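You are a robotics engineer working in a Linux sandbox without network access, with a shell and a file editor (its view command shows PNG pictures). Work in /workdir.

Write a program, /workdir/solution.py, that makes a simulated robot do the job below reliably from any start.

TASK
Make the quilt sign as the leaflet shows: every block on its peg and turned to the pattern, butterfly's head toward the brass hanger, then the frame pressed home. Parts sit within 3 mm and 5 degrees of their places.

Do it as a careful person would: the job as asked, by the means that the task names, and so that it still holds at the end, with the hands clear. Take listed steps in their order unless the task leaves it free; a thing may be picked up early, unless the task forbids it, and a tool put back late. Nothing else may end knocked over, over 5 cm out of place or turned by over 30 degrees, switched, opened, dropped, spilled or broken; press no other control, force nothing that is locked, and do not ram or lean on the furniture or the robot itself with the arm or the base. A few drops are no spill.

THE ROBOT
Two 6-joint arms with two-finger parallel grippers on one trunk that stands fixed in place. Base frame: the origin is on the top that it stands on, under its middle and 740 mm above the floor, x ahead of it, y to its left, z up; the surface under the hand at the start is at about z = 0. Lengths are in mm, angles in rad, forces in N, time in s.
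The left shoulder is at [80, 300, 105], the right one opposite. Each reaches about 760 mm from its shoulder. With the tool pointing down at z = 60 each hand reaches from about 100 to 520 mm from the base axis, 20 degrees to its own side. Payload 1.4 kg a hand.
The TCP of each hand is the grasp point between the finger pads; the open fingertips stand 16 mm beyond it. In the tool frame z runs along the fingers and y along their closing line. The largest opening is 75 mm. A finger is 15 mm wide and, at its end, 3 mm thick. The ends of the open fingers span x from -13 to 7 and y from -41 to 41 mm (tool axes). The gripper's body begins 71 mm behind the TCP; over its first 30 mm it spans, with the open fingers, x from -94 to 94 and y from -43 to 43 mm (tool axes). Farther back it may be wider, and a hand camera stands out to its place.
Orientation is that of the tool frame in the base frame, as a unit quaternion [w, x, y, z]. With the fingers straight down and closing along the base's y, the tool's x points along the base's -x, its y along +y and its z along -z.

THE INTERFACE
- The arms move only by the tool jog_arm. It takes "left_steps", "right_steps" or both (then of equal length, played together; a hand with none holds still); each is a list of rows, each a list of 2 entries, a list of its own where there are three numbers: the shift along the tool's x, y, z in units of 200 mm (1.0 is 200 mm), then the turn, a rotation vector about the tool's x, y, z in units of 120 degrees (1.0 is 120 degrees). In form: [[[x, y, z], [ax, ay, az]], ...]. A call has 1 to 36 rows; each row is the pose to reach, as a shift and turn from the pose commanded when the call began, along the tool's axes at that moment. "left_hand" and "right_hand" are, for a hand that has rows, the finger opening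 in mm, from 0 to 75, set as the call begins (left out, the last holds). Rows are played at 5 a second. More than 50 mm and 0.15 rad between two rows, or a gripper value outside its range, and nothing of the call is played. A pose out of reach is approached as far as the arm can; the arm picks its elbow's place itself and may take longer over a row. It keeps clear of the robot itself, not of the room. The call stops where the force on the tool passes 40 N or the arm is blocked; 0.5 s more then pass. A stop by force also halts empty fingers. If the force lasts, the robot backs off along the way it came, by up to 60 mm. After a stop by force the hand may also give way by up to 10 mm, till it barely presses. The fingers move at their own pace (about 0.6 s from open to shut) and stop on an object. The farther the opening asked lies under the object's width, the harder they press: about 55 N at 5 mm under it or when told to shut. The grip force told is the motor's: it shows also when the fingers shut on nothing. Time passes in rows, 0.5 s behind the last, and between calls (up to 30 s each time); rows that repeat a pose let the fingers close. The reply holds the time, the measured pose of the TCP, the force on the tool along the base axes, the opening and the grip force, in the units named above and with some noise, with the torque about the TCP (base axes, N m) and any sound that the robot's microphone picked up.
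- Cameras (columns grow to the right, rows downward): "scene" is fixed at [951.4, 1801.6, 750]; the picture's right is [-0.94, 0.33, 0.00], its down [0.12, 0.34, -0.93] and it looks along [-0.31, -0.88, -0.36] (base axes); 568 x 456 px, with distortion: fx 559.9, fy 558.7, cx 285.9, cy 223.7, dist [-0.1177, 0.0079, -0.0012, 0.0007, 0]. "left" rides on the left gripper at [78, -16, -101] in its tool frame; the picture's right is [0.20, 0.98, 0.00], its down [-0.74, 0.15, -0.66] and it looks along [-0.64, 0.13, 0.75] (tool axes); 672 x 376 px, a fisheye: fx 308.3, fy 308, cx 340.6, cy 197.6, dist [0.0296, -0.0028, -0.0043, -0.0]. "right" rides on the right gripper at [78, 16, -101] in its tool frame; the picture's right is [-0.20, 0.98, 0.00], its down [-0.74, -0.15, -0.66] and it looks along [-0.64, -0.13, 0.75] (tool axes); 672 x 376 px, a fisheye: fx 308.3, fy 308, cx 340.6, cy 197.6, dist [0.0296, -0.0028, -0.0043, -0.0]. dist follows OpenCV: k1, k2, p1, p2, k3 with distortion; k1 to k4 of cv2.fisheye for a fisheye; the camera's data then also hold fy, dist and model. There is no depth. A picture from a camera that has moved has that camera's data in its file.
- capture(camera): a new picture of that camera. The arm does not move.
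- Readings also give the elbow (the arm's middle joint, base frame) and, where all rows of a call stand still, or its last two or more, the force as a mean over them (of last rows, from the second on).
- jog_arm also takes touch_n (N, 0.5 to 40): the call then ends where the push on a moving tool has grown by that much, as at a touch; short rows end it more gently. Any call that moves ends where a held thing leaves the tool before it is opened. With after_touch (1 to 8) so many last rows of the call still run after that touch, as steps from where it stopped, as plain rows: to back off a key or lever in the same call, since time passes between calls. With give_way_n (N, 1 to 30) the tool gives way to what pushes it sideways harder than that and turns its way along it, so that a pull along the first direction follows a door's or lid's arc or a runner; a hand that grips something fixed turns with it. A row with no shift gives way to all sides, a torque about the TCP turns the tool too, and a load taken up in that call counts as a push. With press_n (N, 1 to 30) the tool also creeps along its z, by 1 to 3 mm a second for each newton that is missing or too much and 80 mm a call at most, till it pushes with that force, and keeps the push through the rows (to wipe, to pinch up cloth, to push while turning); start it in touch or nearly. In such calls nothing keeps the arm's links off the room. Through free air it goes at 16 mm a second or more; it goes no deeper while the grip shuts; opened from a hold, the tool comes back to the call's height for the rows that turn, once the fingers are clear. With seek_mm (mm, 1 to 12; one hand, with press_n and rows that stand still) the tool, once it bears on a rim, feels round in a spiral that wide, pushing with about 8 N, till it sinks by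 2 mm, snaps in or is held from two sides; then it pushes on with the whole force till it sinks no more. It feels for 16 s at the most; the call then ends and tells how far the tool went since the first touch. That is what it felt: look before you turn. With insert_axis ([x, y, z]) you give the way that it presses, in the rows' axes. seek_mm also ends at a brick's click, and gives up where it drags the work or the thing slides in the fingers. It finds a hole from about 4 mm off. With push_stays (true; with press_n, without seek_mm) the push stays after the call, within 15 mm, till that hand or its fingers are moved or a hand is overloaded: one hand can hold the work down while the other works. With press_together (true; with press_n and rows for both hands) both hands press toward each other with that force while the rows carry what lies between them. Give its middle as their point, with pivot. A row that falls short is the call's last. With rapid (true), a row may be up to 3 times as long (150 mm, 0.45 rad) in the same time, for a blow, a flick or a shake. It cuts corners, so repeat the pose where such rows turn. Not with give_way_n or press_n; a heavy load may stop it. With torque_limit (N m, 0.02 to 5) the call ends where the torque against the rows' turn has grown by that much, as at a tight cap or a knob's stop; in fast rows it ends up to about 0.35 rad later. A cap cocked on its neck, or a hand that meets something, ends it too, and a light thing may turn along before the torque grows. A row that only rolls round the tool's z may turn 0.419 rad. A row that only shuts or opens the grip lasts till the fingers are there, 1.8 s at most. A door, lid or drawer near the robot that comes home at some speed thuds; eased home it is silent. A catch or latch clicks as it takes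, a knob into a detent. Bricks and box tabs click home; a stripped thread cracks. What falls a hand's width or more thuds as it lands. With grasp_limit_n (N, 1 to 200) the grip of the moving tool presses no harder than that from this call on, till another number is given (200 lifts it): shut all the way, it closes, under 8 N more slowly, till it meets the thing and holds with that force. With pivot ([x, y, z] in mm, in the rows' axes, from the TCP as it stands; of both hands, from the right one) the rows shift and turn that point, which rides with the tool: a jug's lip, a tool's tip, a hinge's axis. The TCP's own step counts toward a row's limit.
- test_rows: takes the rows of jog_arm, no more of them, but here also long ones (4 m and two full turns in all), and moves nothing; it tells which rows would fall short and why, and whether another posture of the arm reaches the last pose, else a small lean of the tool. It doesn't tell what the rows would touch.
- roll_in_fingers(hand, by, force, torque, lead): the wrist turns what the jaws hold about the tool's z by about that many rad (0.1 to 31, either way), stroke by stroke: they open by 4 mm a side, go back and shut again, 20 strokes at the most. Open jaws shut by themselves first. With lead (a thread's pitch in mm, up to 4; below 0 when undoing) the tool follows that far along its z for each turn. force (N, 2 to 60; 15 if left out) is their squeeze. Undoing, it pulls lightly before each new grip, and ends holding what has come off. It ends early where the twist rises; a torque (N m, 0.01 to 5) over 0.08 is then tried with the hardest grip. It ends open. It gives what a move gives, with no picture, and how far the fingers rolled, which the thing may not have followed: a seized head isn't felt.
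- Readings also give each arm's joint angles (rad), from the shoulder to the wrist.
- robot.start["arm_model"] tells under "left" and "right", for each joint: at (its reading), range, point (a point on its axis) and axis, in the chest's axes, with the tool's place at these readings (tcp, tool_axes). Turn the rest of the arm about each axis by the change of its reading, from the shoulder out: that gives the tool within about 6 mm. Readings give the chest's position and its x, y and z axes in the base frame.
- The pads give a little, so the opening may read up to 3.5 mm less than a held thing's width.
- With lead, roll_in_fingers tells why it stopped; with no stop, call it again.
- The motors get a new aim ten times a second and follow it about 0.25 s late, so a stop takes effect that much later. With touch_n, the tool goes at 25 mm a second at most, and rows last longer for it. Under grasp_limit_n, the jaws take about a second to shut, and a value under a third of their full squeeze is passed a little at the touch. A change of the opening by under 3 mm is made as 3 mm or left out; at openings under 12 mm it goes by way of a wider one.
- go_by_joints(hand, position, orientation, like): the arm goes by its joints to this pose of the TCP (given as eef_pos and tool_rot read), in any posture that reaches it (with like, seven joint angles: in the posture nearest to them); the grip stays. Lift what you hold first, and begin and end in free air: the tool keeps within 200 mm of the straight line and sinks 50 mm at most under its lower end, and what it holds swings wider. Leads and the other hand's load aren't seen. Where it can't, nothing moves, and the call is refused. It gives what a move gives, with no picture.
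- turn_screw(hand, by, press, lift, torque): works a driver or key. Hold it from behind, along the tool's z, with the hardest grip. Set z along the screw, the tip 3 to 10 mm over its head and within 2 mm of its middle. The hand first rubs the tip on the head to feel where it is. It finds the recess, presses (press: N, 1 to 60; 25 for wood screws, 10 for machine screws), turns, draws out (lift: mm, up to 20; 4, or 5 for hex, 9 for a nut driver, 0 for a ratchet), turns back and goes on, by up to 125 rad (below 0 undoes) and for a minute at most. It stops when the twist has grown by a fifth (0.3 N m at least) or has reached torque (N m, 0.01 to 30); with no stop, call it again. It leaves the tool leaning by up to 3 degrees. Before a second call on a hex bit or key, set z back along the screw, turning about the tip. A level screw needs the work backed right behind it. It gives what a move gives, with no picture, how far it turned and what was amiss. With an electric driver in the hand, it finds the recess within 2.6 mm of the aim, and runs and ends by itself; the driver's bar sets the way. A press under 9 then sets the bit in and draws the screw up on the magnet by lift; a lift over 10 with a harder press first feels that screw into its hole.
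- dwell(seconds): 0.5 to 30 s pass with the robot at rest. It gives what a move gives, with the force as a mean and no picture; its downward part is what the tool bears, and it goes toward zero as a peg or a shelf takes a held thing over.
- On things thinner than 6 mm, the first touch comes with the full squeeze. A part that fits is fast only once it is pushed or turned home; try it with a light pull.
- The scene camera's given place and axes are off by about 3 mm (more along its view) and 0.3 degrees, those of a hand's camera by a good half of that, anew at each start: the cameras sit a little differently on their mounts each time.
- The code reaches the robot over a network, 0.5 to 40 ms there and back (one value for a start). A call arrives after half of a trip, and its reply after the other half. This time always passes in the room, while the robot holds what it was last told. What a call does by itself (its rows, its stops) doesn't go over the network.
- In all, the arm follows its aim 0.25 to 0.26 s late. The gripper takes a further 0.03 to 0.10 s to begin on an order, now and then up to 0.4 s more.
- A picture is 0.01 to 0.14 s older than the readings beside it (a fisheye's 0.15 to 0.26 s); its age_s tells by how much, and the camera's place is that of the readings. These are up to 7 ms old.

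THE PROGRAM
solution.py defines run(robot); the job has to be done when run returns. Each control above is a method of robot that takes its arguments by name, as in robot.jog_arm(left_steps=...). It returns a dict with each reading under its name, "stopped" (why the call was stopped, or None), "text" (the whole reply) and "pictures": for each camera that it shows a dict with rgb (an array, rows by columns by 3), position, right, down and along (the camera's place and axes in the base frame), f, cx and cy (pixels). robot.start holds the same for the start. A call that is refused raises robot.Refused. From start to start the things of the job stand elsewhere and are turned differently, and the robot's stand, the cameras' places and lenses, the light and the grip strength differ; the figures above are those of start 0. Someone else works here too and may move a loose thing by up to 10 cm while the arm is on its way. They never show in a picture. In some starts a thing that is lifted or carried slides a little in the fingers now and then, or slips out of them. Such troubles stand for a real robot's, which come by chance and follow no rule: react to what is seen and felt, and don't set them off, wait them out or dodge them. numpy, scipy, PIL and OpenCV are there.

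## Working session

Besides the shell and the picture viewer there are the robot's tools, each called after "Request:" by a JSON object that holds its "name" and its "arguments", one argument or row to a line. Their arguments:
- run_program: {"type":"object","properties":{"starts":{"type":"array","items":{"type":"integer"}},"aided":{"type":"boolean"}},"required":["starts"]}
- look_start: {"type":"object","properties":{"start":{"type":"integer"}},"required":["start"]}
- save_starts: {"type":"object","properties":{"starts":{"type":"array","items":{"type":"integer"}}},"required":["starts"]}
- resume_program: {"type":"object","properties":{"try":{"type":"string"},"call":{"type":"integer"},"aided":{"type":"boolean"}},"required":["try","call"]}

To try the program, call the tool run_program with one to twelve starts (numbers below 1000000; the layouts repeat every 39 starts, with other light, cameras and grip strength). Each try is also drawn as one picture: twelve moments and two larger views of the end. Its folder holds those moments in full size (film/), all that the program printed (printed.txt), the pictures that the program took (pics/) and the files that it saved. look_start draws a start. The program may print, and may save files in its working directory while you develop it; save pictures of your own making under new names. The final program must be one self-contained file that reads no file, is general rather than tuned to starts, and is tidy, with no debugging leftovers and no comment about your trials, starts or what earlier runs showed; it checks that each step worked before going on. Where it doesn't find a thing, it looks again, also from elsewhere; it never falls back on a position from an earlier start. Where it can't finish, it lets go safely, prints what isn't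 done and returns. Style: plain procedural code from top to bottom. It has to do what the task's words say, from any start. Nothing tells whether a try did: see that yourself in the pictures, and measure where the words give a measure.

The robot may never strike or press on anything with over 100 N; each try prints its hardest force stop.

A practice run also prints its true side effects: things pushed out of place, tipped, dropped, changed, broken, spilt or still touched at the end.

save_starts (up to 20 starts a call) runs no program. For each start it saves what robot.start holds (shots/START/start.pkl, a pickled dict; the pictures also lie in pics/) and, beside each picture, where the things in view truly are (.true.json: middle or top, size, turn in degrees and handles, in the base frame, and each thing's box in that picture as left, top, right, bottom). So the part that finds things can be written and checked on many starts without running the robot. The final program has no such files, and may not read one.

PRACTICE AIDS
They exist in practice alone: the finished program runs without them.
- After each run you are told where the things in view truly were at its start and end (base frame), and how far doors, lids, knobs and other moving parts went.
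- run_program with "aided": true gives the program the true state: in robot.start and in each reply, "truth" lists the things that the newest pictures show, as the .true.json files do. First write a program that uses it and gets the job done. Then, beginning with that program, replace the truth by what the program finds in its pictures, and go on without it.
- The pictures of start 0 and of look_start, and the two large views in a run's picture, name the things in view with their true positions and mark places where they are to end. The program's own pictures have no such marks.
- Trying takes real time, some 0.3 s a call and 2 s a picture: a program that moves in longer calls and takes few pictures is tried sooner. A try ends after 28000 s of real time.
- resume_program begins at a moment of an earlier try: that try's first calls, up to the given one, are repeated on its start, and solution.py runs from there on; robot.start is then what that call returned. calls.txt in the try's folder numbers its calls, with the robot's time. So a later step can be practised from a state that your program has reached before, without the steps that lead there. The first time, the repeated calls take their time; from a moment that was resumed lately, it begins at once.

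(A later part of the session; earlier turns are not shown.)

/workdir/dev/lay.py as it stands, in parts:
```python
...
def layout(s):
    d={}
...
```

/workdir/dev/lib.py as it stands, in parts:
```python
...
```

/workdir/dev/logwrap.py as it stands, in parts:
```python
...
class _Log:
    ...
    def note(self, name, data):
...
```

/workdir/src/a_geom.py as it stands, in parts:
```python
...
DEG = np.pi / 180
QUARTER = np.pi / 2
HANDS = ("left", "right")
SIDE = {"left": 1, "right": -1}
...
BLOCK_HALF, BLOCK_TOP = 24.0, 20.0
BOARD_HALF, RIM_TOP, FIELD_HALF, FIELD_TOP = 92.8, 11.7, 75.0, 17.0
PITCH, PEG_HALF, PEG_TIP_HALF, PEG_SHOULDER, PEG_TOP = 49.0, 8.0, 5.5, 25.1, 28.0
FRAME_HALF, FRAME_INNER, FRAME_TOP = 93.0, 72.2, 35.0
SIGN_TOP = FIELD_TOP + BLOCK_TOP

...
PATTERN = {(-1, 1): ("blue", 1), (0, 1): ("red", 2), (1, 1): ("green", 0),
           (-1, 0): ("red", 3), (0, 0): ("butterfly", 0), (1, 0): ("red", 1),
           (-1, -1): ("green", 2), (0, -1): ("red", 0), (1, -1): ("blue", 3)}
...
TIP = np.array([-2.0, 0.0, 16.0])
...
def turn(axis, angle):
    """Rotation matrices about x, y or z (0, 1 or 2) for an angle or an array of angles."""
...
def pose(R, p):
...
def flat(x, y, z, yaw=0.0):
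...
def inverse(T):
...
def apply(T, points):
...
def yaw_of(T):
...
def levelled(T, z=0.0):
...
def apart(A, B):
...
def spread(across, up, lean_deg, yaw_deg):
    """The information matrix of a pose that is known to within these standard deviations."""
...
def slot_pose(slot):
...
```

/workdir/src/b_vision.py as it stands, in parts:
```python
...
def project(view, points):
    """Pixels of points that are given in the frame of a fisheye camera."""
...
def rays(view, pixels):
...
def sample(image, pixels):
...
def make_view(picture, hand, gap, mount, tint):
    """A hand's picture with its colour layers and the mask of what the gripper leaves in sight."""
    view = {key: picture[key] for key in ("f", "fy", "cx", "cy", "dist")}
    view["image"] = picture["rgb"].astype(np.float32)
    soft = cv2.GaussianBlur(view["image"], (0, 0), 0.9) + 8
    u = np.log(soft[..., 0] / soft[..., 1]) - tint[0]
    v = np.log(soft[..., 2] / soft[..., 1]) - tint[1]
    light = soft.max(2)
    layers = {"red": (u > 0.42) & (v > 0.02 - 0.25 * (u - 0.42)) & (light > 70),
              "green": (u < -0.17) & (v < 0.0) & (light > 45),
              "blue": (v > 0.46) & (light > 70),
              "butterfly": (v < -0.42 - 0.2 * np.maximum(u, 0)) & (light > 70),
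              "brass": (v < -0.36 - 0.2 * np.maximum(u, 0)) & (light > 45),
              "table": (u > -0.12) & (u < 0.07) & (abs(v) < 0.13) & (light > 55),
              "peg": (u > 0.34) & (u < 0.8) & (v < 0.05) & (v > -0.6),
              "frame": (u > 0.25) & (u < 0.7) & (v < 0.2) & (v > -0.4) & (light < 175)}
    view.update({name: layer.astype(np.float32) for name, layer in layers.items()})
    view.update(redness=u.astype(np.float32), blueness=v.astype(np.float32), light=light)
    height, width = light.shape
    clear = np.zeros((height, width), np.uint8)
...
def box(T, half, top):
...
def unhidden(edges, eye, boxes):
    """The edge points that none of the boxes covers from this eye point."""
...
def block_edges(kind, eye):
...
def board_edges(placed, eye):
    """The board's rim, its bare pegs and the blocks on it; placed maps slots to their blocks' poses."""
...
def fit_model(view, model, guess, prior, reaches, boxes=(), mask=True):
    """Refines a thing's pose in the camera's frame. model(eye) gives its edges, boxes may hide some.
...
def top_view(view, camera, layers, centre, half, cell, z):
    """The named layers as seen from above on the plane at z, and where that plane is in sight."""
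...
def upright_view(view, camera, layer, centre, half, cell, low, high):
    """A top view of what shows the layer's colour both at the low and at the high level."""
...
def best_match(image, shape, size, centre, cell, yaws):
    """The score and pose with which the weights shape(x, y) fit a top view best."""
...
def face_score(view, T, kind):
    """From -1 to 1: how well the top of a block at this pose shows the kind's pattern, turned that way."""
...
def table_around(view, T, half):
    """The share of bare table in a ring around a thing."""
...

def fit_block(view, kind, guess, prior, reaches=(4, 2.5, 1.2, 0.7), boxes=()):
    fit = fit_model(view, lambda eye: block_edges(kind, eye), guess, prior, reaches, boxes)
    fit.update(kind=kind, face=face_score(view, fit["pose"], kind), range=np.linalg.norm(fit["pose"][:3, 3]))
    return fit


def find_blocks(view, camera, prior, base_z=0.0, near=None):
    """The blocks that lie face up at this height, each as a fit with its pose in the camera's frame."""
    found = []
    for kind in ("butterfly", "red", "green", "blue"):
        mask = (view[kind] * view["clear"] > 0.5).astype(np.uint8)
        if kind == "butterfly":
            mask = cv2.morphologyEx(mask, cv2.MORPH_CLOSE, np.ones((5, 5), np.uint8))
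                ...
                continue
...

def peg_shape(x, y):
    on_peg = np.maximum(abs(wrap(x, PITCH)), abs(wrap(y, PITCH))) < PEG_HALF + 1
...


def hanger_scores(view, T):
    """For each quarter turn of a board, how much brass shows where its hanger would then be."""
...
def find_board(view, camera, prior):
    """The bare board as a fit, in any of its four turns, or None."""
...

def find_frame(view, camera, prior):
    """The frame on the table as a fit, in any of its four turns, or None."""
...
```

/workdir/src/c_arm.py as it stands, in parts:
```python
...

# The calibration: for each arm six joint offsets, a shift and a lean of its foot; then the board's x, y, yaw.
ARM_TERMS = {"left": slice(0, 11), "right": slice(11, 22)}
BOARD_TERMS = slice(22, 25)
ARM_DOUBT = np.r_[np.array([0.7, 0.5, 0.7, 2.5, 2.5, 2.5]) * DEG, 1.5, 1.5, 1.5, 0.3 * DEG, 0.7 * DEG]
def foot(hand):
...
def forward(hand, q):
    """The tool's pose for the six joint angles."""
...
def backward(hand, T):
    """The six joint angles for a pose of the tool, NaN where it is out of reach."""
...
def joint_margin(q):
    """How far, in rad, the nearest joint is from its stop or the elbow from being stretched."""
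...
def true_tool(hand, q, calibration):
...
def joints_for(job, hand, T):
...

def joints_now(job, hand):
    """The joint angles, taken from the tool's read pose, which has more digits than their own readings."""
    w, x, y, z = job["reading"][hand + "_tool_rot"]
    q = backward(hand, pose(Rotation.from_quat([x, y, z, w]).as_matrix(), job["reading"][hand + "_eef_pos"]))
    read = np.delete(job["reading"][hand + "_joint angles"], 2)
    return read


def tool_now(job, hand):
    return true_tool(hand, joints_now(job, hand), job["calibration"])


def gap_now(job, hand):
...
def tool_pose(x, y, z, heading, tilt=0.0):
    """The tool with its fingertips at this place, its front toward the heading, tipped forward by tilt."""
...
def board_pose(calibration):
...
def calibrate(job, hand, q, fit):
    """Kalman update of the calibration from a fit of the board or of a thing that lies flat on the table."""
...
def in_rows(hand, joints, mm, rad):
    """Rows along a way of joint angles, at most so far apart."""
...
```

View /workdir/v/a.png

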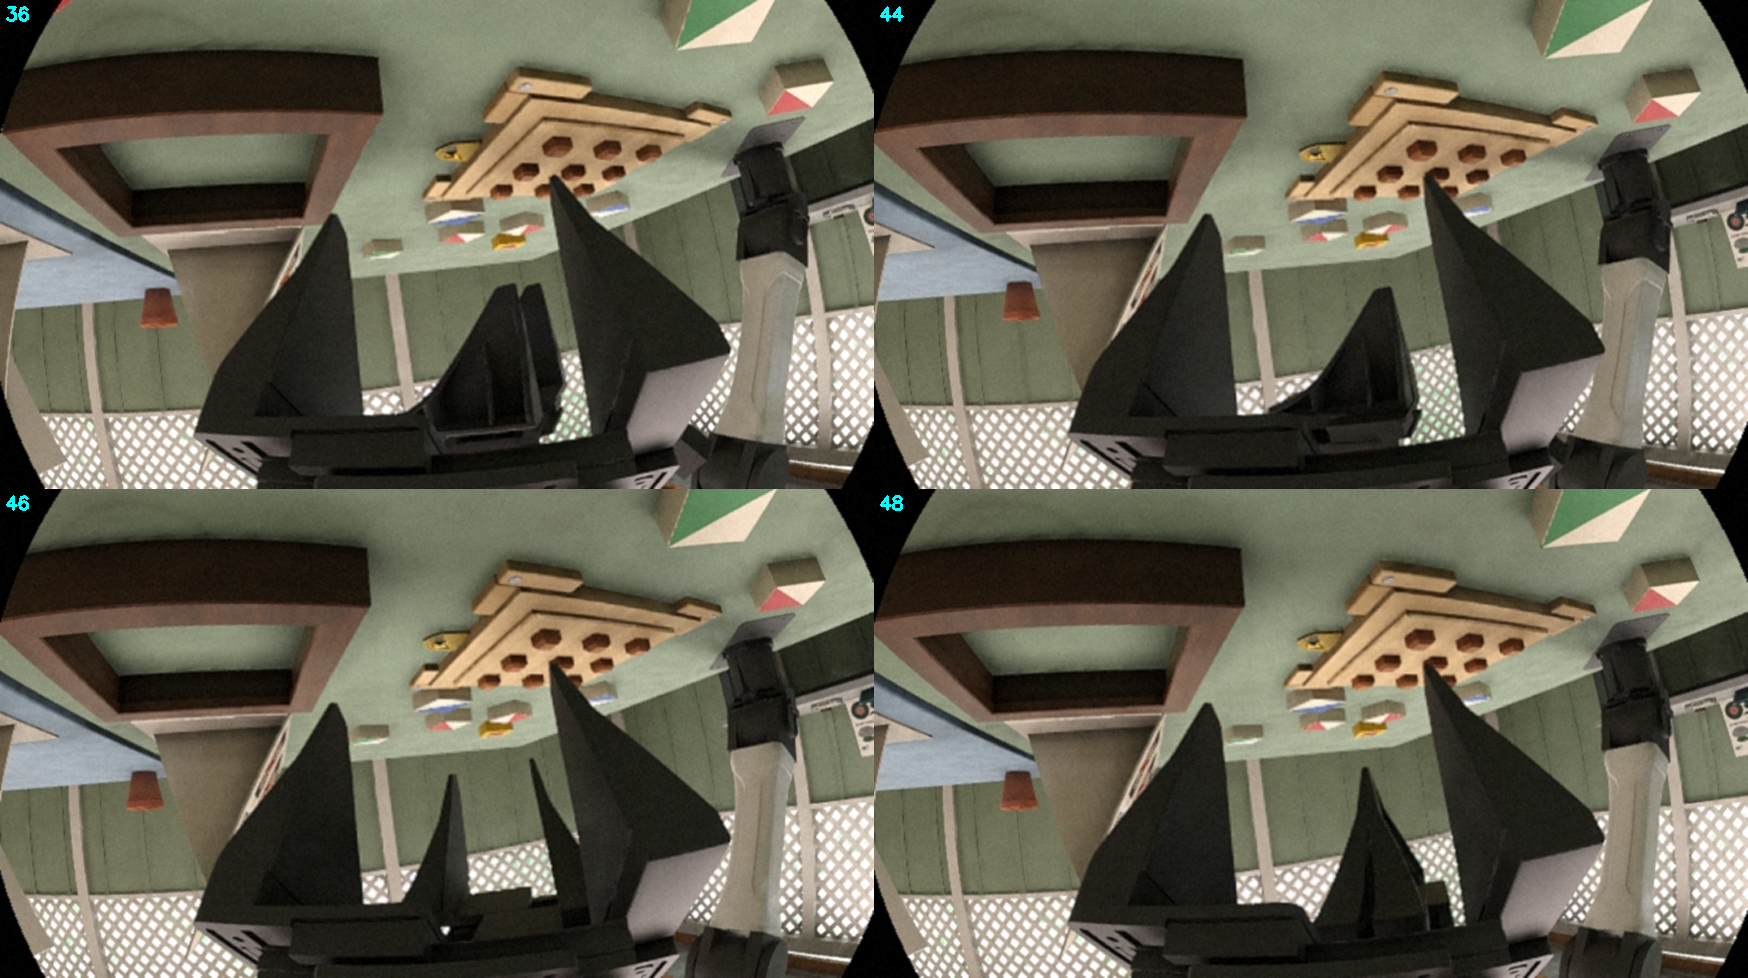

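View /workdir/v/b.png

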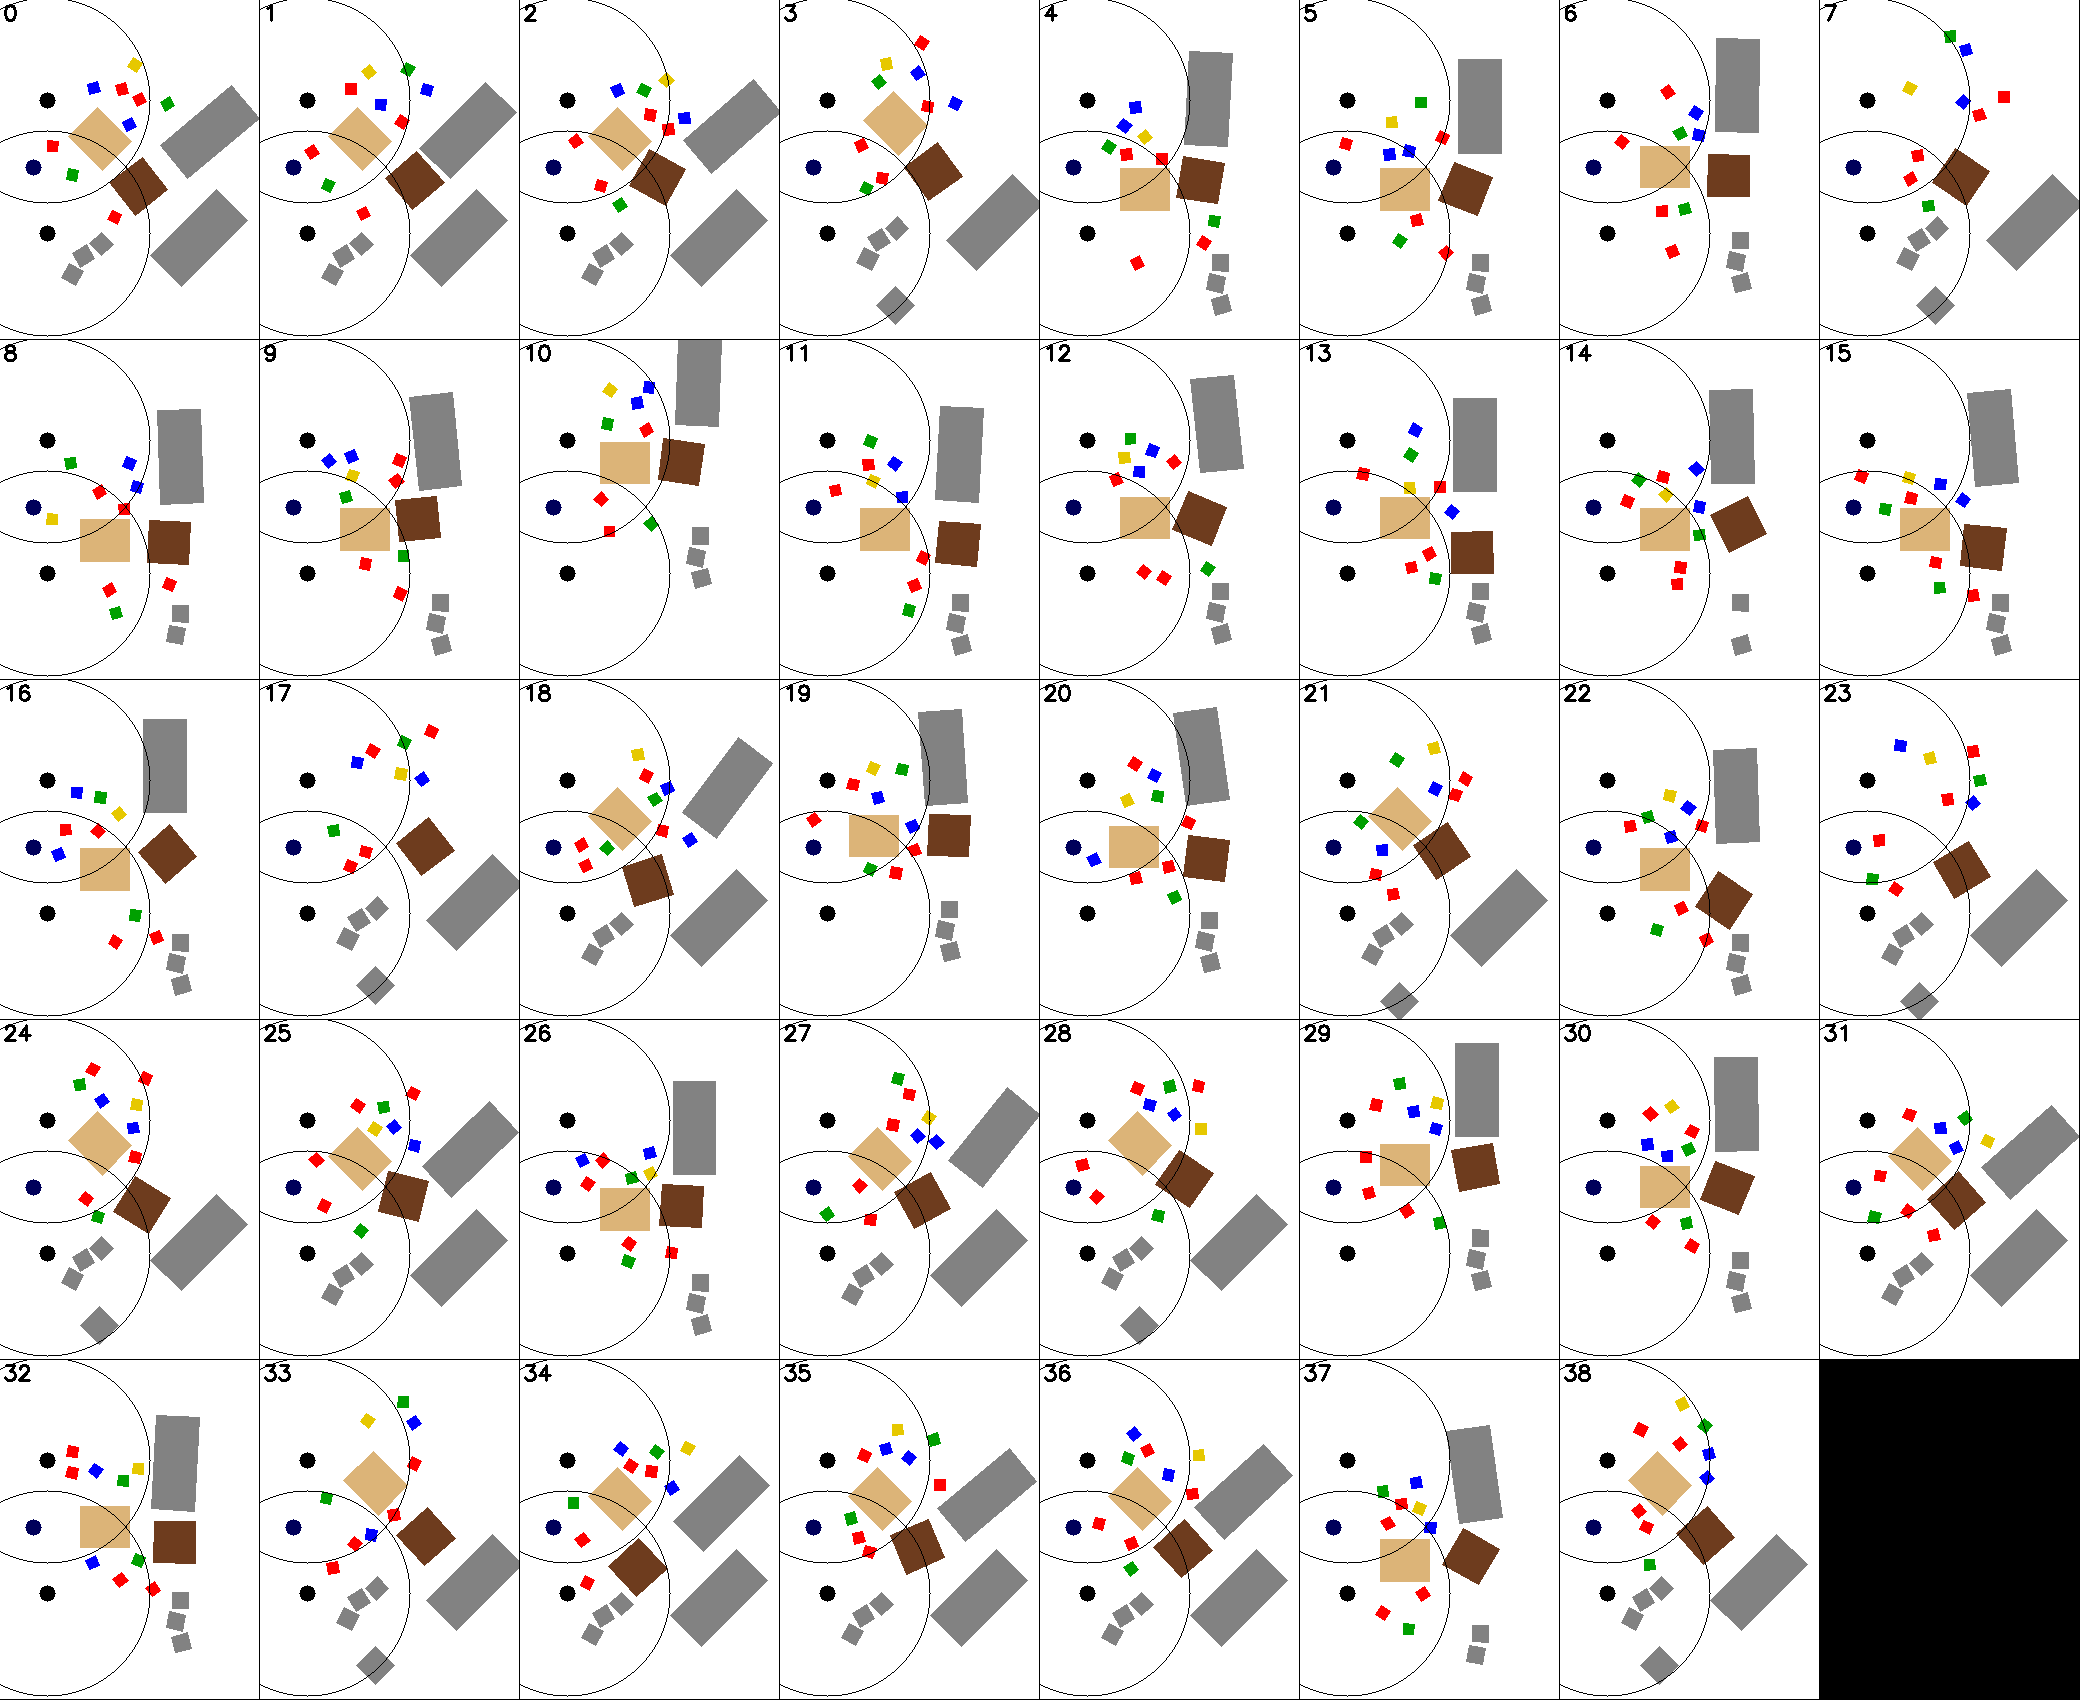

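```bash
cd /workdir; python3 - <<'E'
s=open('src/c_arm.py').read()
a=s.index('def joints_now'); b=s.index('def tool_now')
s=s[:a]+'''def joints_now(job, hand):
    return np.delete(job["reading"][hand + "_joint angles"], 2)


'''+s[b:]
open('src/c_arm.py','w').write(s)
s=open('src/b_vision.py').read()
s=s.replace('''(v > 0.02 - 0.25 * (u - 0.42)) & (light > 70),''','''(v > 0.02 - 0.25 * (u - 0.42)) & (light > 50),''')
s=s.replace('''(v < 0.0) & (light > 45),''','''(v < 0.0) & (light > 30),''')
s=s.replace('''(v > 0.46) & (light > 70),''','''(v > 0.46) & (light > 30),''')
s=s.replace('''"butterfly": (v < -0.42 - 0.2 * np.maximum(u, 0)) & (light > 70),''','''"butterfly": (v < -0.42 - 0.2 * np.maximum(u, 0)) & (light > 50),''')
s=s.replace('''        mask = (view[kind] * view["clear"] > 0.5).astype(np.uint8)
''','''        mask = (view[kind] * view["clear"] * view["light"] > 60).astype(np.uint8)
''')
a=s.index('def fit_block'); b=s.index('def peg_shape')
s=s[:a]+'''def fit_thing(view, kind, guess, prior, reaches=(4, 2.5, 1.2, 0.7), boxes=()):
    """A fit of a block or of the frame, which also tells whether it is to be trusted."""
    if kind == "frame":
        fit = fit_model(view, frame_edges, guess, prior, reaches, boxes)
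        fit["good"] = fit["share"] > 0.78 and fit["count"] >= 40
    else:
        fit = fit_model(view, lambda eye: block_edges(kind, eye), guess, prior, reaches, boxes)
        fit["face"] = face_score(view, fit["pose"], kind)
        fit["good"] = fit["share"] > 0.7 and fit["count"] >= 26 and fit["face"] > (0.25 if kind == "butterfly" else 0.6)
    fit.update(kind=kind, range=np.linalg.norm(fit["pose"][:3, 3]))
    return fit


def find_blocks(view, camera, prior, base_z=0.0):
    """The blocks that lie face up at about this height, each as a fit with its pose in the camera's frame."""
    found = []
    for kind in ("butterfly", "red", "green", "blue"):
        mask = (view[kind] * view["clear"] * view["light"] > 60).astype(np.uint8)
        if kind == "butterfly":
            mask = cv2.morphologyEx(mask, cv2.MORPH_CLOSE, np.ones((5, 5), np.uint8))
        _, _, stats, middles = cv2.connectedComponentsWithStats(mask)
        for area, middle in zip(stats[1:, 4], middles[1:]):
            ray = camera[:3, :3] @ rays(view, middle)
            if area < 30 or ray[2] > -0.3:
                continue
            distance = (base_z + BLOCK_TOP - camera[2, 3]) / ray[2]
            centre = camera[:3, 3] + distance * ray
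            size = area * (distance / view["f"]) ** 2 / -ray[2]
            if not 350 < size < (6000 if kind == "butterfly" else 2600) or distance > 750:
                continue
            layer, clear = top_view(view, camera, [kind], centre, 70, 2, base_z + BLOCK_TOP)
            shape = butterfly_shape if kind == "butterfly" else triangle_shape
            score, T = best_match((2 * layer[..., 0] - 1) * clear, shape, 42, centre, 2, np.arange(0, 360, 5) * DEG)
            if score < 0.35:
                continue
            fit = fit_thing(view, kind, inverse(camera) @ flat(0, 0, base_z) @ T, prior)
            if fit["good"] and all(np.linalg.norm((fit["pose"] - other["pose"])[:3, 3]) > 35 for other in found):
                found.append(fit)
    return found


'''+s[b:]
a=s.index('def find_frame')
s=s[:a]+'''def find_frame(view, camera):
    """The frame on the table as a fit, in any of its four turns, or None."""
    centre = camera[:2, 3] + 250 * camera[:2, 2]
    image = upright_view(view, camera, "frame", centre, 520, 4, 2, FRAME_TOP - 2)
    score, T = best_match(image, frame_shape, 176, centre, 4, np.arange(0, 90, 4) * DEG)
    if score < 0.12:
        return None
    fits = [fit_thing(view, "frame", inverse(camera) @ T @ flat(x, y, 0), spread(30, 0.5, 0.2, 10), (10, 7, 4, 2.5, 1.2))
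            for x, y in ((0, 0), (14, 0), (-14, 0), (0, 14), (0, -14))]
    fit = max(fits, key=lambda f: f["share"])
    return fit if fit["good"] and fit["count"] >= 70 else None
'''
open('src/b_vision.py','w').write(s)
E
cat > src/d_world.py <<'E'

# ---------------------------------------------------------------- what is known of the table

CELL, MAP_CORNER, MAP_SHAPE = 5.0, np.array([-300.0, -900.0]), (260, 360)
MAP_PLACES = MAP_CORNER + CELL * np.moveaxis(np.indices(MAP_SHAPE), 0, -1)
LEVELS, LOW_THINGS, UNSEEN = (0, 20, 45, 65, 85, 110, 140, 180, 230), 45, 300


def thing_boxes(kind, T):
    if kind != "frame":
        return [box(T, BLOCK_HALF, BLOCK_TOP)]
    half = [(FRAME_HALF - FRAME_INNER) / 2, FRAME_HALF]
    return [box(T @ flat(0, 0, 0, k * QUARTER) @ flat(FRAME_WALL, 0, 0), half, FRAME_TOP) for k in range(4)]


def sign_boxes(job):
    """The board with its cleats and hanger, its pegs, and the parts that are on it."""
    B = board_pose(job["calibration"])
    boxes = [box(B, BOARD_HALF + 18, RIM_TOP + 2), box(B @ flat(0, BOARD_HALF + 18, 0), 18, 5),
             box(B, PITCH + PEG_HALF, PEG_TOP)]
    return boxes + [box(B @ T, BLOCK_HALF, BLOCK_TOP) for T in job["placed"].values()] if job["board_found"] else []


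def corners(T, half, margin):
    """Points all over the edges of a box that is widened by the margin."""
    signs = np.array([[x, y, z] for x in (-1, 0, 1) for y in (-1, 0, 1) for z in (-1, 1)])
    return apply(T, signs * (half + [margin, margin, 0]))


def fill_hull(image, points, value):
    cv2.fillConvexPoly(image, cv2.convexHull(np.round(points).astype(np.int32)), float(value))


def held_pose(job):
    """Where the held thing is in its hand's camera frame."""
    return inverse(job["held"]["grip"] @ job["mount"][job["held"]["hand"]])


def camera_of(job, view):
    return true_tool(view["hand"], view["joints"], job["calibration"]) @ job["mount"][view["hand"]]


def take_view(job, hand):
    """Takes a picture, finds the board and the loose blocks in it, and calibrates the arm by them."""
    picture = job["robot"].capture(camera=hand)["pictures"][hand]
    view = make_view(picture, hand, gap_now(job, hand), job["mount"][hand], job["tint"][hand])
    view.update(hand=hand, joints=joints_now(job, hand), board=None, hiding=[])
    terms = ARM_TERMS[hand]
    job["doubt"][terms, terms] += np.diag(0.04 * ARM_DOUBT) ** 2
    if job["held"]:
        measure_grip(job, view)
        view["hiding"] = thing_boxes(job["held"]["kind"], held_pose(job))
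    if not job["board_found"]:
        locate_board(job, view)
    if job["board_found"]:
        guess = inverse(camera_of(job, view)) @ board_pose(job["calibration"])
        fit = fit_model(view, lambda eye: board_edges(job["placed"], eye), guess, spread(5, 4, 1.5, 2),
                        (6, 4, 2.5, 1.2, 0.7), view["hiding"])
        if fit["share"] < 0.7 and not job["placed"]:
            fit = same_turn(find_board(view, camera_of(job, view), spread(20, 15, 4, 10)), guess) or fit
        fit["kind"] = "board"
        if fit["share"] > 0.7 and fit["count"] >= 45 and calibrate(job, hand, view["joints"], fit):
            view["board"] = fit["pose"]
        note("  board", hand, round(fit["share"], 2), fit["count"], view["board"] is not None, mmdeg(inverse(guess) @ fit["pose"]))  #D
    view["fits"] = []
    for fit in find_blocks(view, camera_of(job, view), spread(10, 8, 3, 10)):
        in_hand = job["held"] and np.linalg.norm((fit["pose"] - held_pose(job))[:3, 3]) < 30
        if not in_hand and table_around(view, fit["pose"], BLOCK_HALF) > 0.3 and calibrate(job, hand, view["joints"], fit):
            view["fits"].append(fit)
    return view


def same_turn(fit, guess):
    """The fit of a square thing, renamed by quarter turns so that it is turned like the guess."""
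    if fit:
        k = round(yaw_of(inverse(fit["pose"]) @ guess) / QUARTER)
        R = np.kron(np.eye(2), turn(2, k * QUARTER))
        fit.update(pose=fit["pose"] @ flat(0, 0, 0, k * QUARTER), info=R.T @ fit["info"] @ R)
    return fit


def locate_board(job, view):
    fit = find_board(view, camera_of(job, view), spread(20, 15, 4, 10))
    scores = hanger_scores(view, fit["pose"]) if fit else np.zeros(4)
    if scores.max() > 0.12 and np.sort(scores)[-2] < scores.max() / 3:
        B = camera_of(job, view) @ fit["pose"] @ flat(0, 0, 0, scores.argmax() * QUARTER)
        job["calibration"][BOARD_TERMS], job["board_found"] = [B[0, 3], B[1, 3], yaw_of(B)], True


def measure_grip(job, view):
    """Finds how the held thing sits in the fingers now."""
    held = job["held"]
    guess = held_pose(job)
    fit = fit_thing(view, held["kind"], guess, spread(3, 3, 4, 4))
    if not fit["good"] or fit["share"] < 0.85:
        tips = inverse(job["mount"][held["hand"]]) @ flat(*TIP)
        slides = [pose(turn(1, angle * DEG), [x, 0, z]) for angle in (0, -12, 12, -25, 25)
                  for x, z in ((0, 0), (0, 6), (-7, 0), (7, 0))]
        fits = [fit_thing(view, held["kind"], tips @ slide @ inverse(tips) @ guess, spread(5, 5, 8, 8), (6, 4, 2.5, 1.2, 0.7))
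                for slide in slides]
        fit = max([fit] + fits, key=lambda f: f["good"] + f["share"] + f["count"] / 200)
    held["seen"] = fit["good"]
    note("  grip", round(fit["share"], 2), fit["count"], fit.get("face"), fit["good"], mmdeg(inverse(guess) @ fit["pose"]))  #D
    if fit["good"]:
        held["grip"] = inverse(job["mount"][held["hand"]] @ fit["pose"])


def bare_table_at(view, T, kind):
    """Whether the picture plainly shows the table where this thing was thought to be."""
    points = np.vstack([corners(B, 0.5 * half, 0) for B, half in thing_boxes(kind, T)])
    points = unhidden(points, np.zeros(3), view["hiding"])
    pixels = project(view, points) if len(points) else np.full((1, 2), -1.0)
    table = sample(view["table"], pixels)[sample(view["clear"], pixels) > 0.5]
    return len(table) >= 9 and table.mean() > 0.6 and np.linalg.norm(T[:3, 3]) < 480


def note_things(job, view):
    """Brings the list of loose things and the height map up to date. Marks the things that this view shows."""
    camera = camera_of(job, view)
    fits = list(view["fits"])
    if not job["frame_on"] and not (job["held"] and job["held"]["kind"] == "frame"):
        fits += filter(None, [find_frame(view, camera)])
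    for thing in job["loose"]:
        thing["seen"] = False
    for fit in fits:
        near = 35 + 0.05 * fit["range"] if fit["kind"] != "frame" else np.inf
        matches = [t for t in job["loose"] if t["kind"] == fit["kind"] and apart(t["pose"], camera @ fit["pose"]) < near]
        thing = min(matches, key=lambda t: apart(t["pose"], camera @ fit["pose"]), default=None)
        if thing is None:
            thing = {"kind": fit["kind"], "range": np.inf, "moves": 0}
            job["loose"].append(thing)
        elif fit["kind"] == "frame":
            same_turn(fit, inverse(camera) @ thing["pose"])
        record(thing, camera, fit)
    for thing in [t for t in job["loose"] if not t["seen"]]:
        guess = inverse(camera) @ thing["pose"]
        if np.linalg.norm(guess[:3, 3]) < 330:
            fit = fit_thing(view, thing["kind"], guess, spread(8, 1, 0.5, 4), (8, 5, 2.5, 1.2, 0.7), view["hiding"])
            if fit["good"]:
                record(thing, camera, fit)
        if not thing["seen"] and bare_table_at(view, guess, thing["kind"]):
            forget(job, thing)
    carve(job, view, camera)


def record(thing, camera, fit):
    T = camera @ fit["pose"]
    if fit["range"] < max(thing["range"], 260) or apart(T, thing["pose"]) > 12 + 0.04 * fit["range"]:
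        thing.update(pose=levelled(T), range=fit["range"])
    thing.update(seen=True, measured=T)


def forget(job, thing):
    job["loose"] = [t for t in job["loose"] if t is not thing]


def carve(job, view, camera):
    """Lowers the height map wherever the view looks past a place onto the table or a known low thing."""
    table = view["table"].copy()
    low = table.copy()
    boxes = sign_boxes(job) if view["board"] is not None else []
    boxes += [b for t in job["loose"] if t["seen"] for b in thing_boxes(t["kind"], t["pose"])]
    for T, half in boxes:
        fill_hull(low, project(view, corners(inverse(camera) @ T, half, 10)), 1)
    clear = view["clear"].copy()
    for T, half in view["hiding"]:
        fill_hull(clear, project(view, corners(T, half, 3)), 0)
    table, low = (cv2.erode((cv2.blur(mask, (3, 3)) > 0.5) * clear, np.ones((5, 5), np.uint8)) for mask in (table, low))
    near = np.linalg.norm(MAP_PLACES - camera[:2, 3], axis=-1) < 700
    for level in LEVELS:
        cells = near & (job["heights"] > level)
        if cells.any() and level < camera[2, 3] - 30:
            points = np.c_[MAP_PLACES[cells], np.full(cells.sum(), level)]
            u, v = np.round(project(view, apply(inverse(camera), points))).astype(int).T
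            mask = low if level >= LOW_THINGS else table
            passed = mask[v.clip(0, mask.shape[0] - 1), u.clip(0, mask.shape[1] - 1)] > 0.5
            job["heights"][cells] = np.where(passed, level, job["heights"][cells])


def look(job, hand):
    view = take_view(job, hand)
    note_things(job, view)
    return view


def draw_boxes(boxes, margin):
    heights = np.zeros(MAP_SHAPE, np.float32)
    for T, half in sorted(boxes, key=lambda b: b[0][2, 3] + b[1][2]):
        points = corners(T, half, margin)
        fill_hull(heights, ((points[:, :2] - MAP_CORNER) / CELL)[:, ::-1], points[:, 2].max())
    return heights


def loose_boxes(job, without=None):
    return [b for t in job["loose"] if t is not without for b in thing_boxes(t["kind"], t["pose"])]


def ground(job):
    """The height of all that the hands must keep clear of."""
    tall = np.where(job["heights"] > LOW_THINGS, job["heights"], 0).astype(np.float32)
    tall = cv2.dilate(cv2.morphologyEx(tall, cv2.MORPH_OPEN, np.ones((3, 3), np.uint8)), np.ones((5, 5), np.uint8))
    return np.maximum(tall, draw_boxes(sign_boxes(job) + loose_boxes(job), 2))


def free_room(job, thing):
    """For each cell of the map, how far bare table reaches all round it once the thing is out of the way."""
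    bare = job["heights"] == 0
    if "pose" in thing:
        bare |= draw_boxes(thing_boxes(thing["kind"], thing["pose"]), 25) > 0
    bare = cv2.morphologyEx(bare.astype(np.uint8), cv2.MORPH_CLOSE, np.ones((3, 3), np.uint8))
    bare[draw_boxes(sign_boxes(job) + loose_boxes(job, thing), 2) > 0] = 0
    return CELL * cv2.distanceTransform(bare, cv2.DIST_L2, 5)


def at_places(heights, places):
    i, j = np.moveaxis(np.round((places[..., :2] - MAP_CORNER) / CELL).astype(int), -1, 0)
    return heights[i.clip(0, MAP_SHAPE[0] - 1), j.clip(0, MAP_SHAPE[1] - 1)]
E
cat > src/e_plan.py <<'E'

# ---------------------------------------------------------------- planning

OPENING = {"block": 66.0, "frame": 44.0}
GRIP_DEPTH = {"block": 7.0, "frame": 17.0}
TILTS = np.array([0, 10, 20, 30, 38]) * DEG
TILT_COST = {"table": [0, 0.3, 0.8, 1.5, 4], "block": [0, 2.5, 7, 14, 30], "frame": [0, 0.5, 1.5, 3, 10]}


def sort_of(kind):
    return "frame" if kind == "frame" else "block"


def hand_points(hand, gap):
    """Points over the outside of the fingers, the gripper, its camera and the wrist, in the tool frame."""
    fingers = [[x, s * (gap / 2 + out), z] for s in (-1, 1) for xs, out, z in
               (((-7, 5), 3, 15), ((-24, 7), 5, -4), ((-50, -20, 7), 12, -33), ((-62, -25, 8), 24, -55)) for x in xs]
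    body = [[x, y, -71] for x in (-94, 50, 94) for y in (-43, 0, 43)] + [[x, y, -80] for x in (-55, 5) for y in (-70, 70)]
    camera = [[105, y - 16 * SIDE[hand], -105] for y in (-30, 30)]
    return np.array(fingers + body + camera + [[-90, 0, -170], [-44, -45, -170], [-44, 45, -170]], float)


def crowding(heights, T, points, clearance):
    """How many of these points, for each pose, lie in or just over something."""
    places = T[..., None, :3, 3] + np.einsum("...ij,nj->...ni", T[..., :3, :3], points)
    return np.clip((at_places(heights, places) + clearance - places[..., 2]) / 10, 0, 1).sum(-1)


def pose_cost(job, hand, T, heights, gap):
    """How awkward it is for the hand to come down to these poses; infinite where it can't."""
    q = joints_for(job, hand, T)
    margin = np.minimum(joint_margin(q), joint_margin(joints_for(job, hand, flat(0, 0, 25) @ T)))
    cost = np.full(margin.shape, np.inf)
    ok = margin > 0.02
    cost[ok] = (3 * np.clip(1 - margin[ok] / 0.12, 0, 1) + 0.2 * abs(q[ok][:, 5]) + 8 * np.clip(-q[ok][:, 1] - 0.25, 0, 1)
                + 3 * crowding(heights, T[ok], hand_points(hand, gap), 4))
    return cost


def grip_choices(kind):
    """Tool poses in the thing's frame, and what each costs for a move on the table and for one onto the board."""
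    sort, grips, costs = sort_of(kind), [], []
    if sort == "block":
        places = [(0, 0, BLOCK_TOP, 0, 0)]
    else:
        places = [(FRAME_WALL, along, FRAME_TOP, heading, (along / 28) ** 2)
                  for along in (0, -25, 25, -50, 50) for heading in (-QUARTER, QUARTER)]
    for k in range(4):
        for x, y, top, heading, extra in places:
            for tilt, on_table, on_board in zip(TILTS, TILT_COST["table"], TILT_COST[sort]):
                grips.append(flat(0, 0, 0, k * QUARTER) @ tool_pose(x, y, top - GRIP_DEPTH[sort], heading, tilt))
                costs.append((on_table + extra / 2, on_board + extra))
    return np.array(grips), np.array(costs)


def table_spots(job, thing):
    """Poses on bare table where the thing could be set down, and what their narrowness costs."""
    needed, wanted, every = (134, 150, 5) if thing["kind"] == "frame" else (46, 75, 5)
    room, places = free_room(job, thing)[::every, ::every], MAP_PLACES[::every, ::every]
    reach = np.min([np.linalg.norm(places - foot(hand)[:2], axis=-1) for hand in HANDS], 0)
    ok = (room > needed) & (reach > 180) & (reach < 540) & (places[..., 0] > 90) & (abs(places[..., 1]) < 480)
    yaws = np.arange(0, 90 if thing["kind"] == "frame" else 360, 30) * DEG
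    spots = pose(turn(2, yaws), np.c_[places[ok], np.zeros(ok.sum())][:, None]).reshape(-1, 4, 4)
    return spots, np.repeat(2 * np.clip((wanted - room[ok]) / (wanted - needed), 0, 1), len(yaws))


def plan_move(job, things, goals):
    """The best next move that brings one of the things toward one of the goals: straight there, or else
    to a spot on the table where a hand can take it anew. None where there is no way."""
    heights, gap = ground(job), OPENING[sort_of(things[0]["kind"])]
    grips, costs = grip_choices(things[0]["kind"])
    put = np.array([pose_cost(job, hand, flat(0, 0, 10) @ goals[:, None] @ grips, heights, gap) for hand in HANDS]) + costs[:, 1]
    picks = [np.array([pose_cost(job, hand, t["pose"] @ grips, heights, gap) for hand in HANDS]) for t in things]
    best = {"cost": np.inf}
    for thing, pick in zip(things, picks):
        total = pick[:, None] + put + apart(thing["pose"], goals[0]) / 300
        h, goal, g = np.unravel_index(total.argmin(), total.shape)
        if total.min() < best["cost"]:
            best = {"cost": total.min(), "thing": thing, "hand": HANDS[h], "grip": grips[g], "goal": goals[goal], "direct": True}
    for thing, pick in zip(things, picks):
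        detour = 4 + 8 * thing["moves"] + pick.min()
        spots, narrow = table_spots(job, thing) if detour + put.min() < best["cost"] else ([], [])
        if len(spots):
            via = np.array([pose_cost(job, hand, spots[:, None] @ grips, heights, gap) for hand in HANDS])
            way = sum(np.linalg.norm(spots[:, :2, 3] - T[:2, 3], axis=1) for T in (thing["pose"], goals[0]))
            onward = np.minimum((via + put.min(1)[:, None]).min((0, 2)), 200) + narrow + way / 300
            total = (pick + costs[:, 0])[:, None] + via + onward[:, None] + detour - pick.min()
            h, spot, g = np.unravel_index(total.argmin(), total.shape)
            if total.min() < best["cost"]:
                best = {"cost": total.min(), "thing": thing, "hand": HANDS[h], "grip": grips[g], "goal": spots[spot], "direct": False}
    return best if np.isfinite(best["cost"]) else None


def raised(job, hand, T, rise, pull=0.0):
    """Joint angles with the tool higher by rise, drawn in toward its foot by pull or as far as its reach demands."""
    inward = foot(hand)[:2] - T[:2, 3]
    radius = np.linalg.norm(inward)
    pulls = np.minimum(pull + np.arange(0, 300, 5), max(radius - 190, 0))
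    rises = np.r_[np.arange(rise, 0, -10), 0]
    shifts = np.array([[*(inward * p / radius), r] for r in rises for p in pulls])
    q = joints_for(job, hand, pose(np.eye(3), shifts) @ T)
    ok = joint_margin(q) > 0.01
    return q[ok.argmax()] if ok.any() else np.nan_to_num(q[joint_margin(q).argmax()])


def level_way(hand, a, b):
    """Joint angles from a to b along which the tool's height changes evenly."""
    q = np.linspace(a, b, 13)
    T = forward(hand, q)
    T[:, 2, 3] = np.linspace(T[0, 2, 3], T[-1, 2, 3], len(T))
    level = backward(hand, T)
    return np.where((joint_margin(level) > 0)[:, None], level, q)


def plan_way(job, hand, goal):
    """The way of joint angles to the goal that keeps best clear of things, and low while something is held."""
    start, heights, points = job["command"][hand], ground(job), hand_points(hand, gap_now(job, hand))
    if job["held"]:
        boxes = thing_boxes(job["held"]["kind"], inverse(job["held"]["grip"]))
        points = np.vstack([points] + [corners(T, half, 4)[::2] for T, half in boxes])
    ends = [true_tool(hand, q, job["calibration"]) for q in (start, goal)]
    best = (np.inf, None)
    for level in (0, 70, 100, 140):
        for pull in (0, 70, 160, 300):
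            tops = [raised(job, hand, T, max(level - apply(T, TIP)[2], 0), pull) for T in ends]
            stations = [start] + tops + [goal]
            way = np.vstack([level_way(hand, a, b) for a, b in zip(stations, stations[1:])])
            T = true_tool(hand, in_rows(hand, way, 15, 0.08), job["calibration"])
            cost = 5 * crowding(heights, T, points, 12).sum() + len(T) * (0.1 + (0.003 if job["held"] else 0) * T[:, 2, 3].mean())
            best = min(best, (cost, way), key=lambda option: option[0])
    note("  way cost", round(best[0], 1))  #D
    return best[1]
E
sed -i 's/^SIGN_TOP = /FRAME_WALL = (FRAME_HALF + FRAME_INNER) \/ 2\nSIGN_TOP = /' src/a_geom.py
cat > dev/t_plan.py <<'E'
from lay import *
import lib,time
lib.note=lambda *a:None
def mkjob(s):
    job=dict(calibration=np.zeros(25),board_found=True,placed={},loose=[],held=None,frame_on=False); H=np.zeros(MAP_SHAPE,np.float32); ok=False
    for t in layout(s):
        T=flat(t['centre'][0],t['centre'][1],0,t['yaw']*DEG); n=t['name']
        if 'block' in n or 'frame' in n: job['loose'].append(dict(kind='frame' if 'frame' in n else n.split()[0],pose=T,moves=0))
        elif 'board' in n: B=T@flat(0,-16,0); job['calibration'][22:]=[B[0,3],B[1,3],yaw_of(B)]; ok=True
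        else: H=np.maximum(H,draw_boxes([box(T,np.array(t['size'][:2])/2,t['size'][2]+15)],0))
    if not ok: job['calibration'][22:]=[357,208,-135*DEG]
    H=np.maximum(H,draw_boxes([box(flat(0,0,0),45,300),box(flat(60,300,0),45,300),box(flat(60,-300,0),45,300)],0))
    job['heights']=H; return job
if __name__=='__main__':
  for s in range(39):
    job=mkjob(s); o=[]; t0=time.time(); B=board_pose(job['calibration'])
    for slot in list(PATTERN)+['frame']:
        kind='frame' if slot=='frame' else PATTERN[slot][0]
        goals=np.array([B@flat(0,0,RIM_TOP,k*QUARTER) for k in range(4)] if slot=='frame' else [B@slot_pose(slot)])
        for it in range(4):
            th=[t for t in job['loose'] if t['kind']==kind]
            if not th: o.append('none'); break
            p=plan_move(job,th,goals)
            if p is None: o.append('FAIL'); break
            tilt=np.degrees(np.arccos(-p['grip'][2,2]))
            o.append(f"{'F:' if slot=='frame' else ''}{p['hand'][0]}{tilt:.0f}{'' if p['direct'] else '>'}({p['cost']:.0f})"+(f"a{abs(apply(p['grip'],TIP)[:2]).min():.0f}" if slot=='frame' else ''))
            if p['direct']: forget(job,p['thing']); break
            p['thing']['pose']=p['goal']; p['thing']['moves']+=1
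        if slot!='frame': job['placed'][slot]=slot_pose(slot)
    print(s,' '.join(o),f'{time.time()-t0:.0f}s',flush=True)
E
cd dev; time python3 t_plan.py
```

```text
0 l0(0) l0(1) l0(1) l0(1) l0(2) r0(2) l30>(7) l0(1) l0(10) l0(1) F:r0(2)a0 1s
1 l0(1) l0(1) l0(1) l0(1) l0(1) r0(3) l10(4) l38>(10) l0(1) l30>(7) l0(1) F:r0(2)a0 2s
2 l0(1) l0(1) l0(1) l0(1) l0(2) l0(1) r0>(6) l0(1) l0(4) l38>(10) l0(1) F:l0(1)a0 2s
3 l0(1) l0(1) l0(1) l0(1) l0(1) l0(1) l0(1) l0(3) l30>(8) l0(1) F:l0(3)a25 1s
4 l10(4) r0(1) r0(1) r0(3) l10(5) l0>(6) r0(1) r30>(7) r0(1) r20>(7) r0(2) l0>(6) r0(1) F:r10(3)a25 5s
5 r0(1) r0(1) r0(1) r0(2) l10(4) l30>(8) r0(1) l0(2) l0(8) r0(3) F:r20(4)a0 2s
6 l20>(6) l0(1) l0(1) r0(1) l0(1) none r0(1) l0>(5) l0(1) r0>(6) r0(1) l0(4) F:r30(5)a0 4s
7 l0(3) l0(1) l10(5) l0(1) l0(1) l20>(6) l0(1) r0>(6) l0(1) l38>(10) l0(1) l20>(6) l0(1) F:l0(1)a0 5s
8 l0>(6) r0(1) r0(1) r0(1) r0(1) l38>(11) r0(1) r0(1) l0(4) r30>(7) r0(2) l0>(6) r0(1) F:r0(2)a0 4s
9 l0>(6) r0(1) r0(1) r0(1) r0(2) r0(4) l10>(7) r0(1) l0(0) l30>(7) l0(1) r20>(7) r0(1) F:r0(2)a0 5s
10 l0(1) l0(1) l0(1) l0(1) l0(1) l0(1) r0>(6) l0(1) none l0(2) F:l0(1)a0 1s
11 l10(3) r0(1) r0(1) r0(1) r0(1) l0>(5) r0(1) l0(2) l10(7) l0>(6) r0(1) F:r30(6)a0 5s
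12 l0(1) r0(1) r30>(7) r0(1) l0(1) l0(2) r0(1) l0(1) l0(1) l0(3) F:r10(3)a25 1s
13 l0(2) r0(1) r0(1) r0(1) r10(4) r0(1) l0(1) l30>(7) l0(1) r30>(8) r0(1) F:r0(4)a0 2s
14 r20>(7) r0(1) r0(1) r0(1) r0(1) r0(1) r0(1) l0(1) l0(3) r38>(10) r0(1) F:r38>(10)a25 F:r0(1)a0 3s
15 l0>(6) r0(1) r0(1) r0(1) r0(1) r0(2) r0(2) l0(1) r10(4) l20>(7) r0(1) F:r0(2)a0 3s
16 l10(6) r0(1) r0(1) l0(1) l10(4) r0(1) l0(1) r20>(6) r0(1) l30>(8) r0(1) F:r30(6)a25 3s
17 l0(1) l0(1) l0(1) l0(1) l0(1) l0(1) l10(4) FAIL l20>(7) l0(1) F:l30(6)a0 1s
18 l0(1) l0(1) l0(1) l0(1) l0(1) l0(1) l0(1) l10(4) FAIL F:r0(2)a0 0s
19 l0(1) r0(2) r0(1) r0(2) l0>(6) l0(1) r0(4) l0(4) l0(7) l0(1) F:r30(9)a50 2s
20 l0(1) r0(1) r0(1) r0(1) l0(1) l0(2) l0(1) l10(9) r0(10) F:r20(5)a25 2s
21 l0(1) l0(1) l0(1) l0(3) l0(1) r0(2) l0(1) l30>(7) l0(1) l0(1) F:l0(1)a0 1s
22 l10(4) r0(1) r0(1) r0(1) l10(5) r10(4) l0(1) l38>(10) l0(2) r0(1) F:r10(2)a0 3s
23 l0(1) r0>(6) l0(1) l0(2) l10(5) l0(1) r20>(6) l0(1) l20>(6) l0(1) l0(16) l10(4) F:l30(5)a0 5s
24 l0(1) l0(1) l0(1) l0(1) l0(1) l0(1) l10(5) l10(4) l0(2) F:r0(3)a25 2s
25 l0(1) l0(1) l0(1) l0(1) l0(1) l0(1) r0>(6) l0(1) l10(6) l30>(7) l0(1) F:r10(2)a0 2s
26 r0(1) r0(1) r0(1) r0(1) l10(4) r0(1) r0(1) l10(4) l0>(6) r0(1) F:r10(2)a0 1s
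27 l0(1) l0(1) l0(1) l0(1) l0(3) r0(1) l0(1) l0(1) l20>(6) l0(1) F:l0(2)a0 1s
28 l0(1) l0(1) l0(1) l20>(6) l0(1) l20>(6) l0(1) r38>(9) l0(1) r0>(6) l0(1) l30>(16) l0(1) l0(2) F:l0(1)a0 5s
29 l0(1) l0(1) l0(2) l0(1) l0(4) r0(1) r0>(6) l0(1) l0>(6) l0(1) l0(1) F:l30(9)a25 4s
30 l0(1) r0(1) r0(1) l0(1) l0(1) r0(1) l0(1) l0(1) l0(3) F:r30(6)a0 1s
31 l0(1) l0(1) l0(1) l0(1) l30>(8) l0(1) r0(2) l0(1) l0(7) l0(1) F:l0(1)a0 1s
32 l0(1) r0(3) r0(1) r10(5) l30>(7) l0(1) l10(10) l0(1) l0>(10) l0(1) r0(1) F:r30(6)a25 5s
33 l0(3) l0(1) l0(1) l0(1) l0(1) l10(4) l20>(6) l0(1) r0>(6) l0(1) l20>(6) l0(1) F:r30(7)a25 3s
34 l0(1) l0(1) l0(1) l0(1) l30>(8) l0(1) r0(3) l0(1) l38>(13) l0(1) l10(4) F:r0(2)a0 1s
35 l0(1) l0(1) l0(1) l0(1) l0(2) r0(1) l0(3) l30>(7) l0(1) l0(1) F:r0(2)a0 1s
36 l0(1) l0(1) l0(1) l0(1) l20>(6) l0(1) r30>(7) l0(1) r0>(6) l0(1) l38>(13) l0(1) l0(1) F:r0(2)a0 2s
37 r10(3) r0(1) r0(1) r0(1) l0>(6) r0(1) r0(1) l0(3) r10(4) l0>(6) r0(1) F:r20(4)a25 2s
38 l0(1) l0(1) l0(3) l0(1) l0(2) l0(1) r0>(6) l0(1) l0(1) l10(5) F:l0(2)a0 1s
real	1m34.991s
user	1m30.633s
sys	0m4.371s
```

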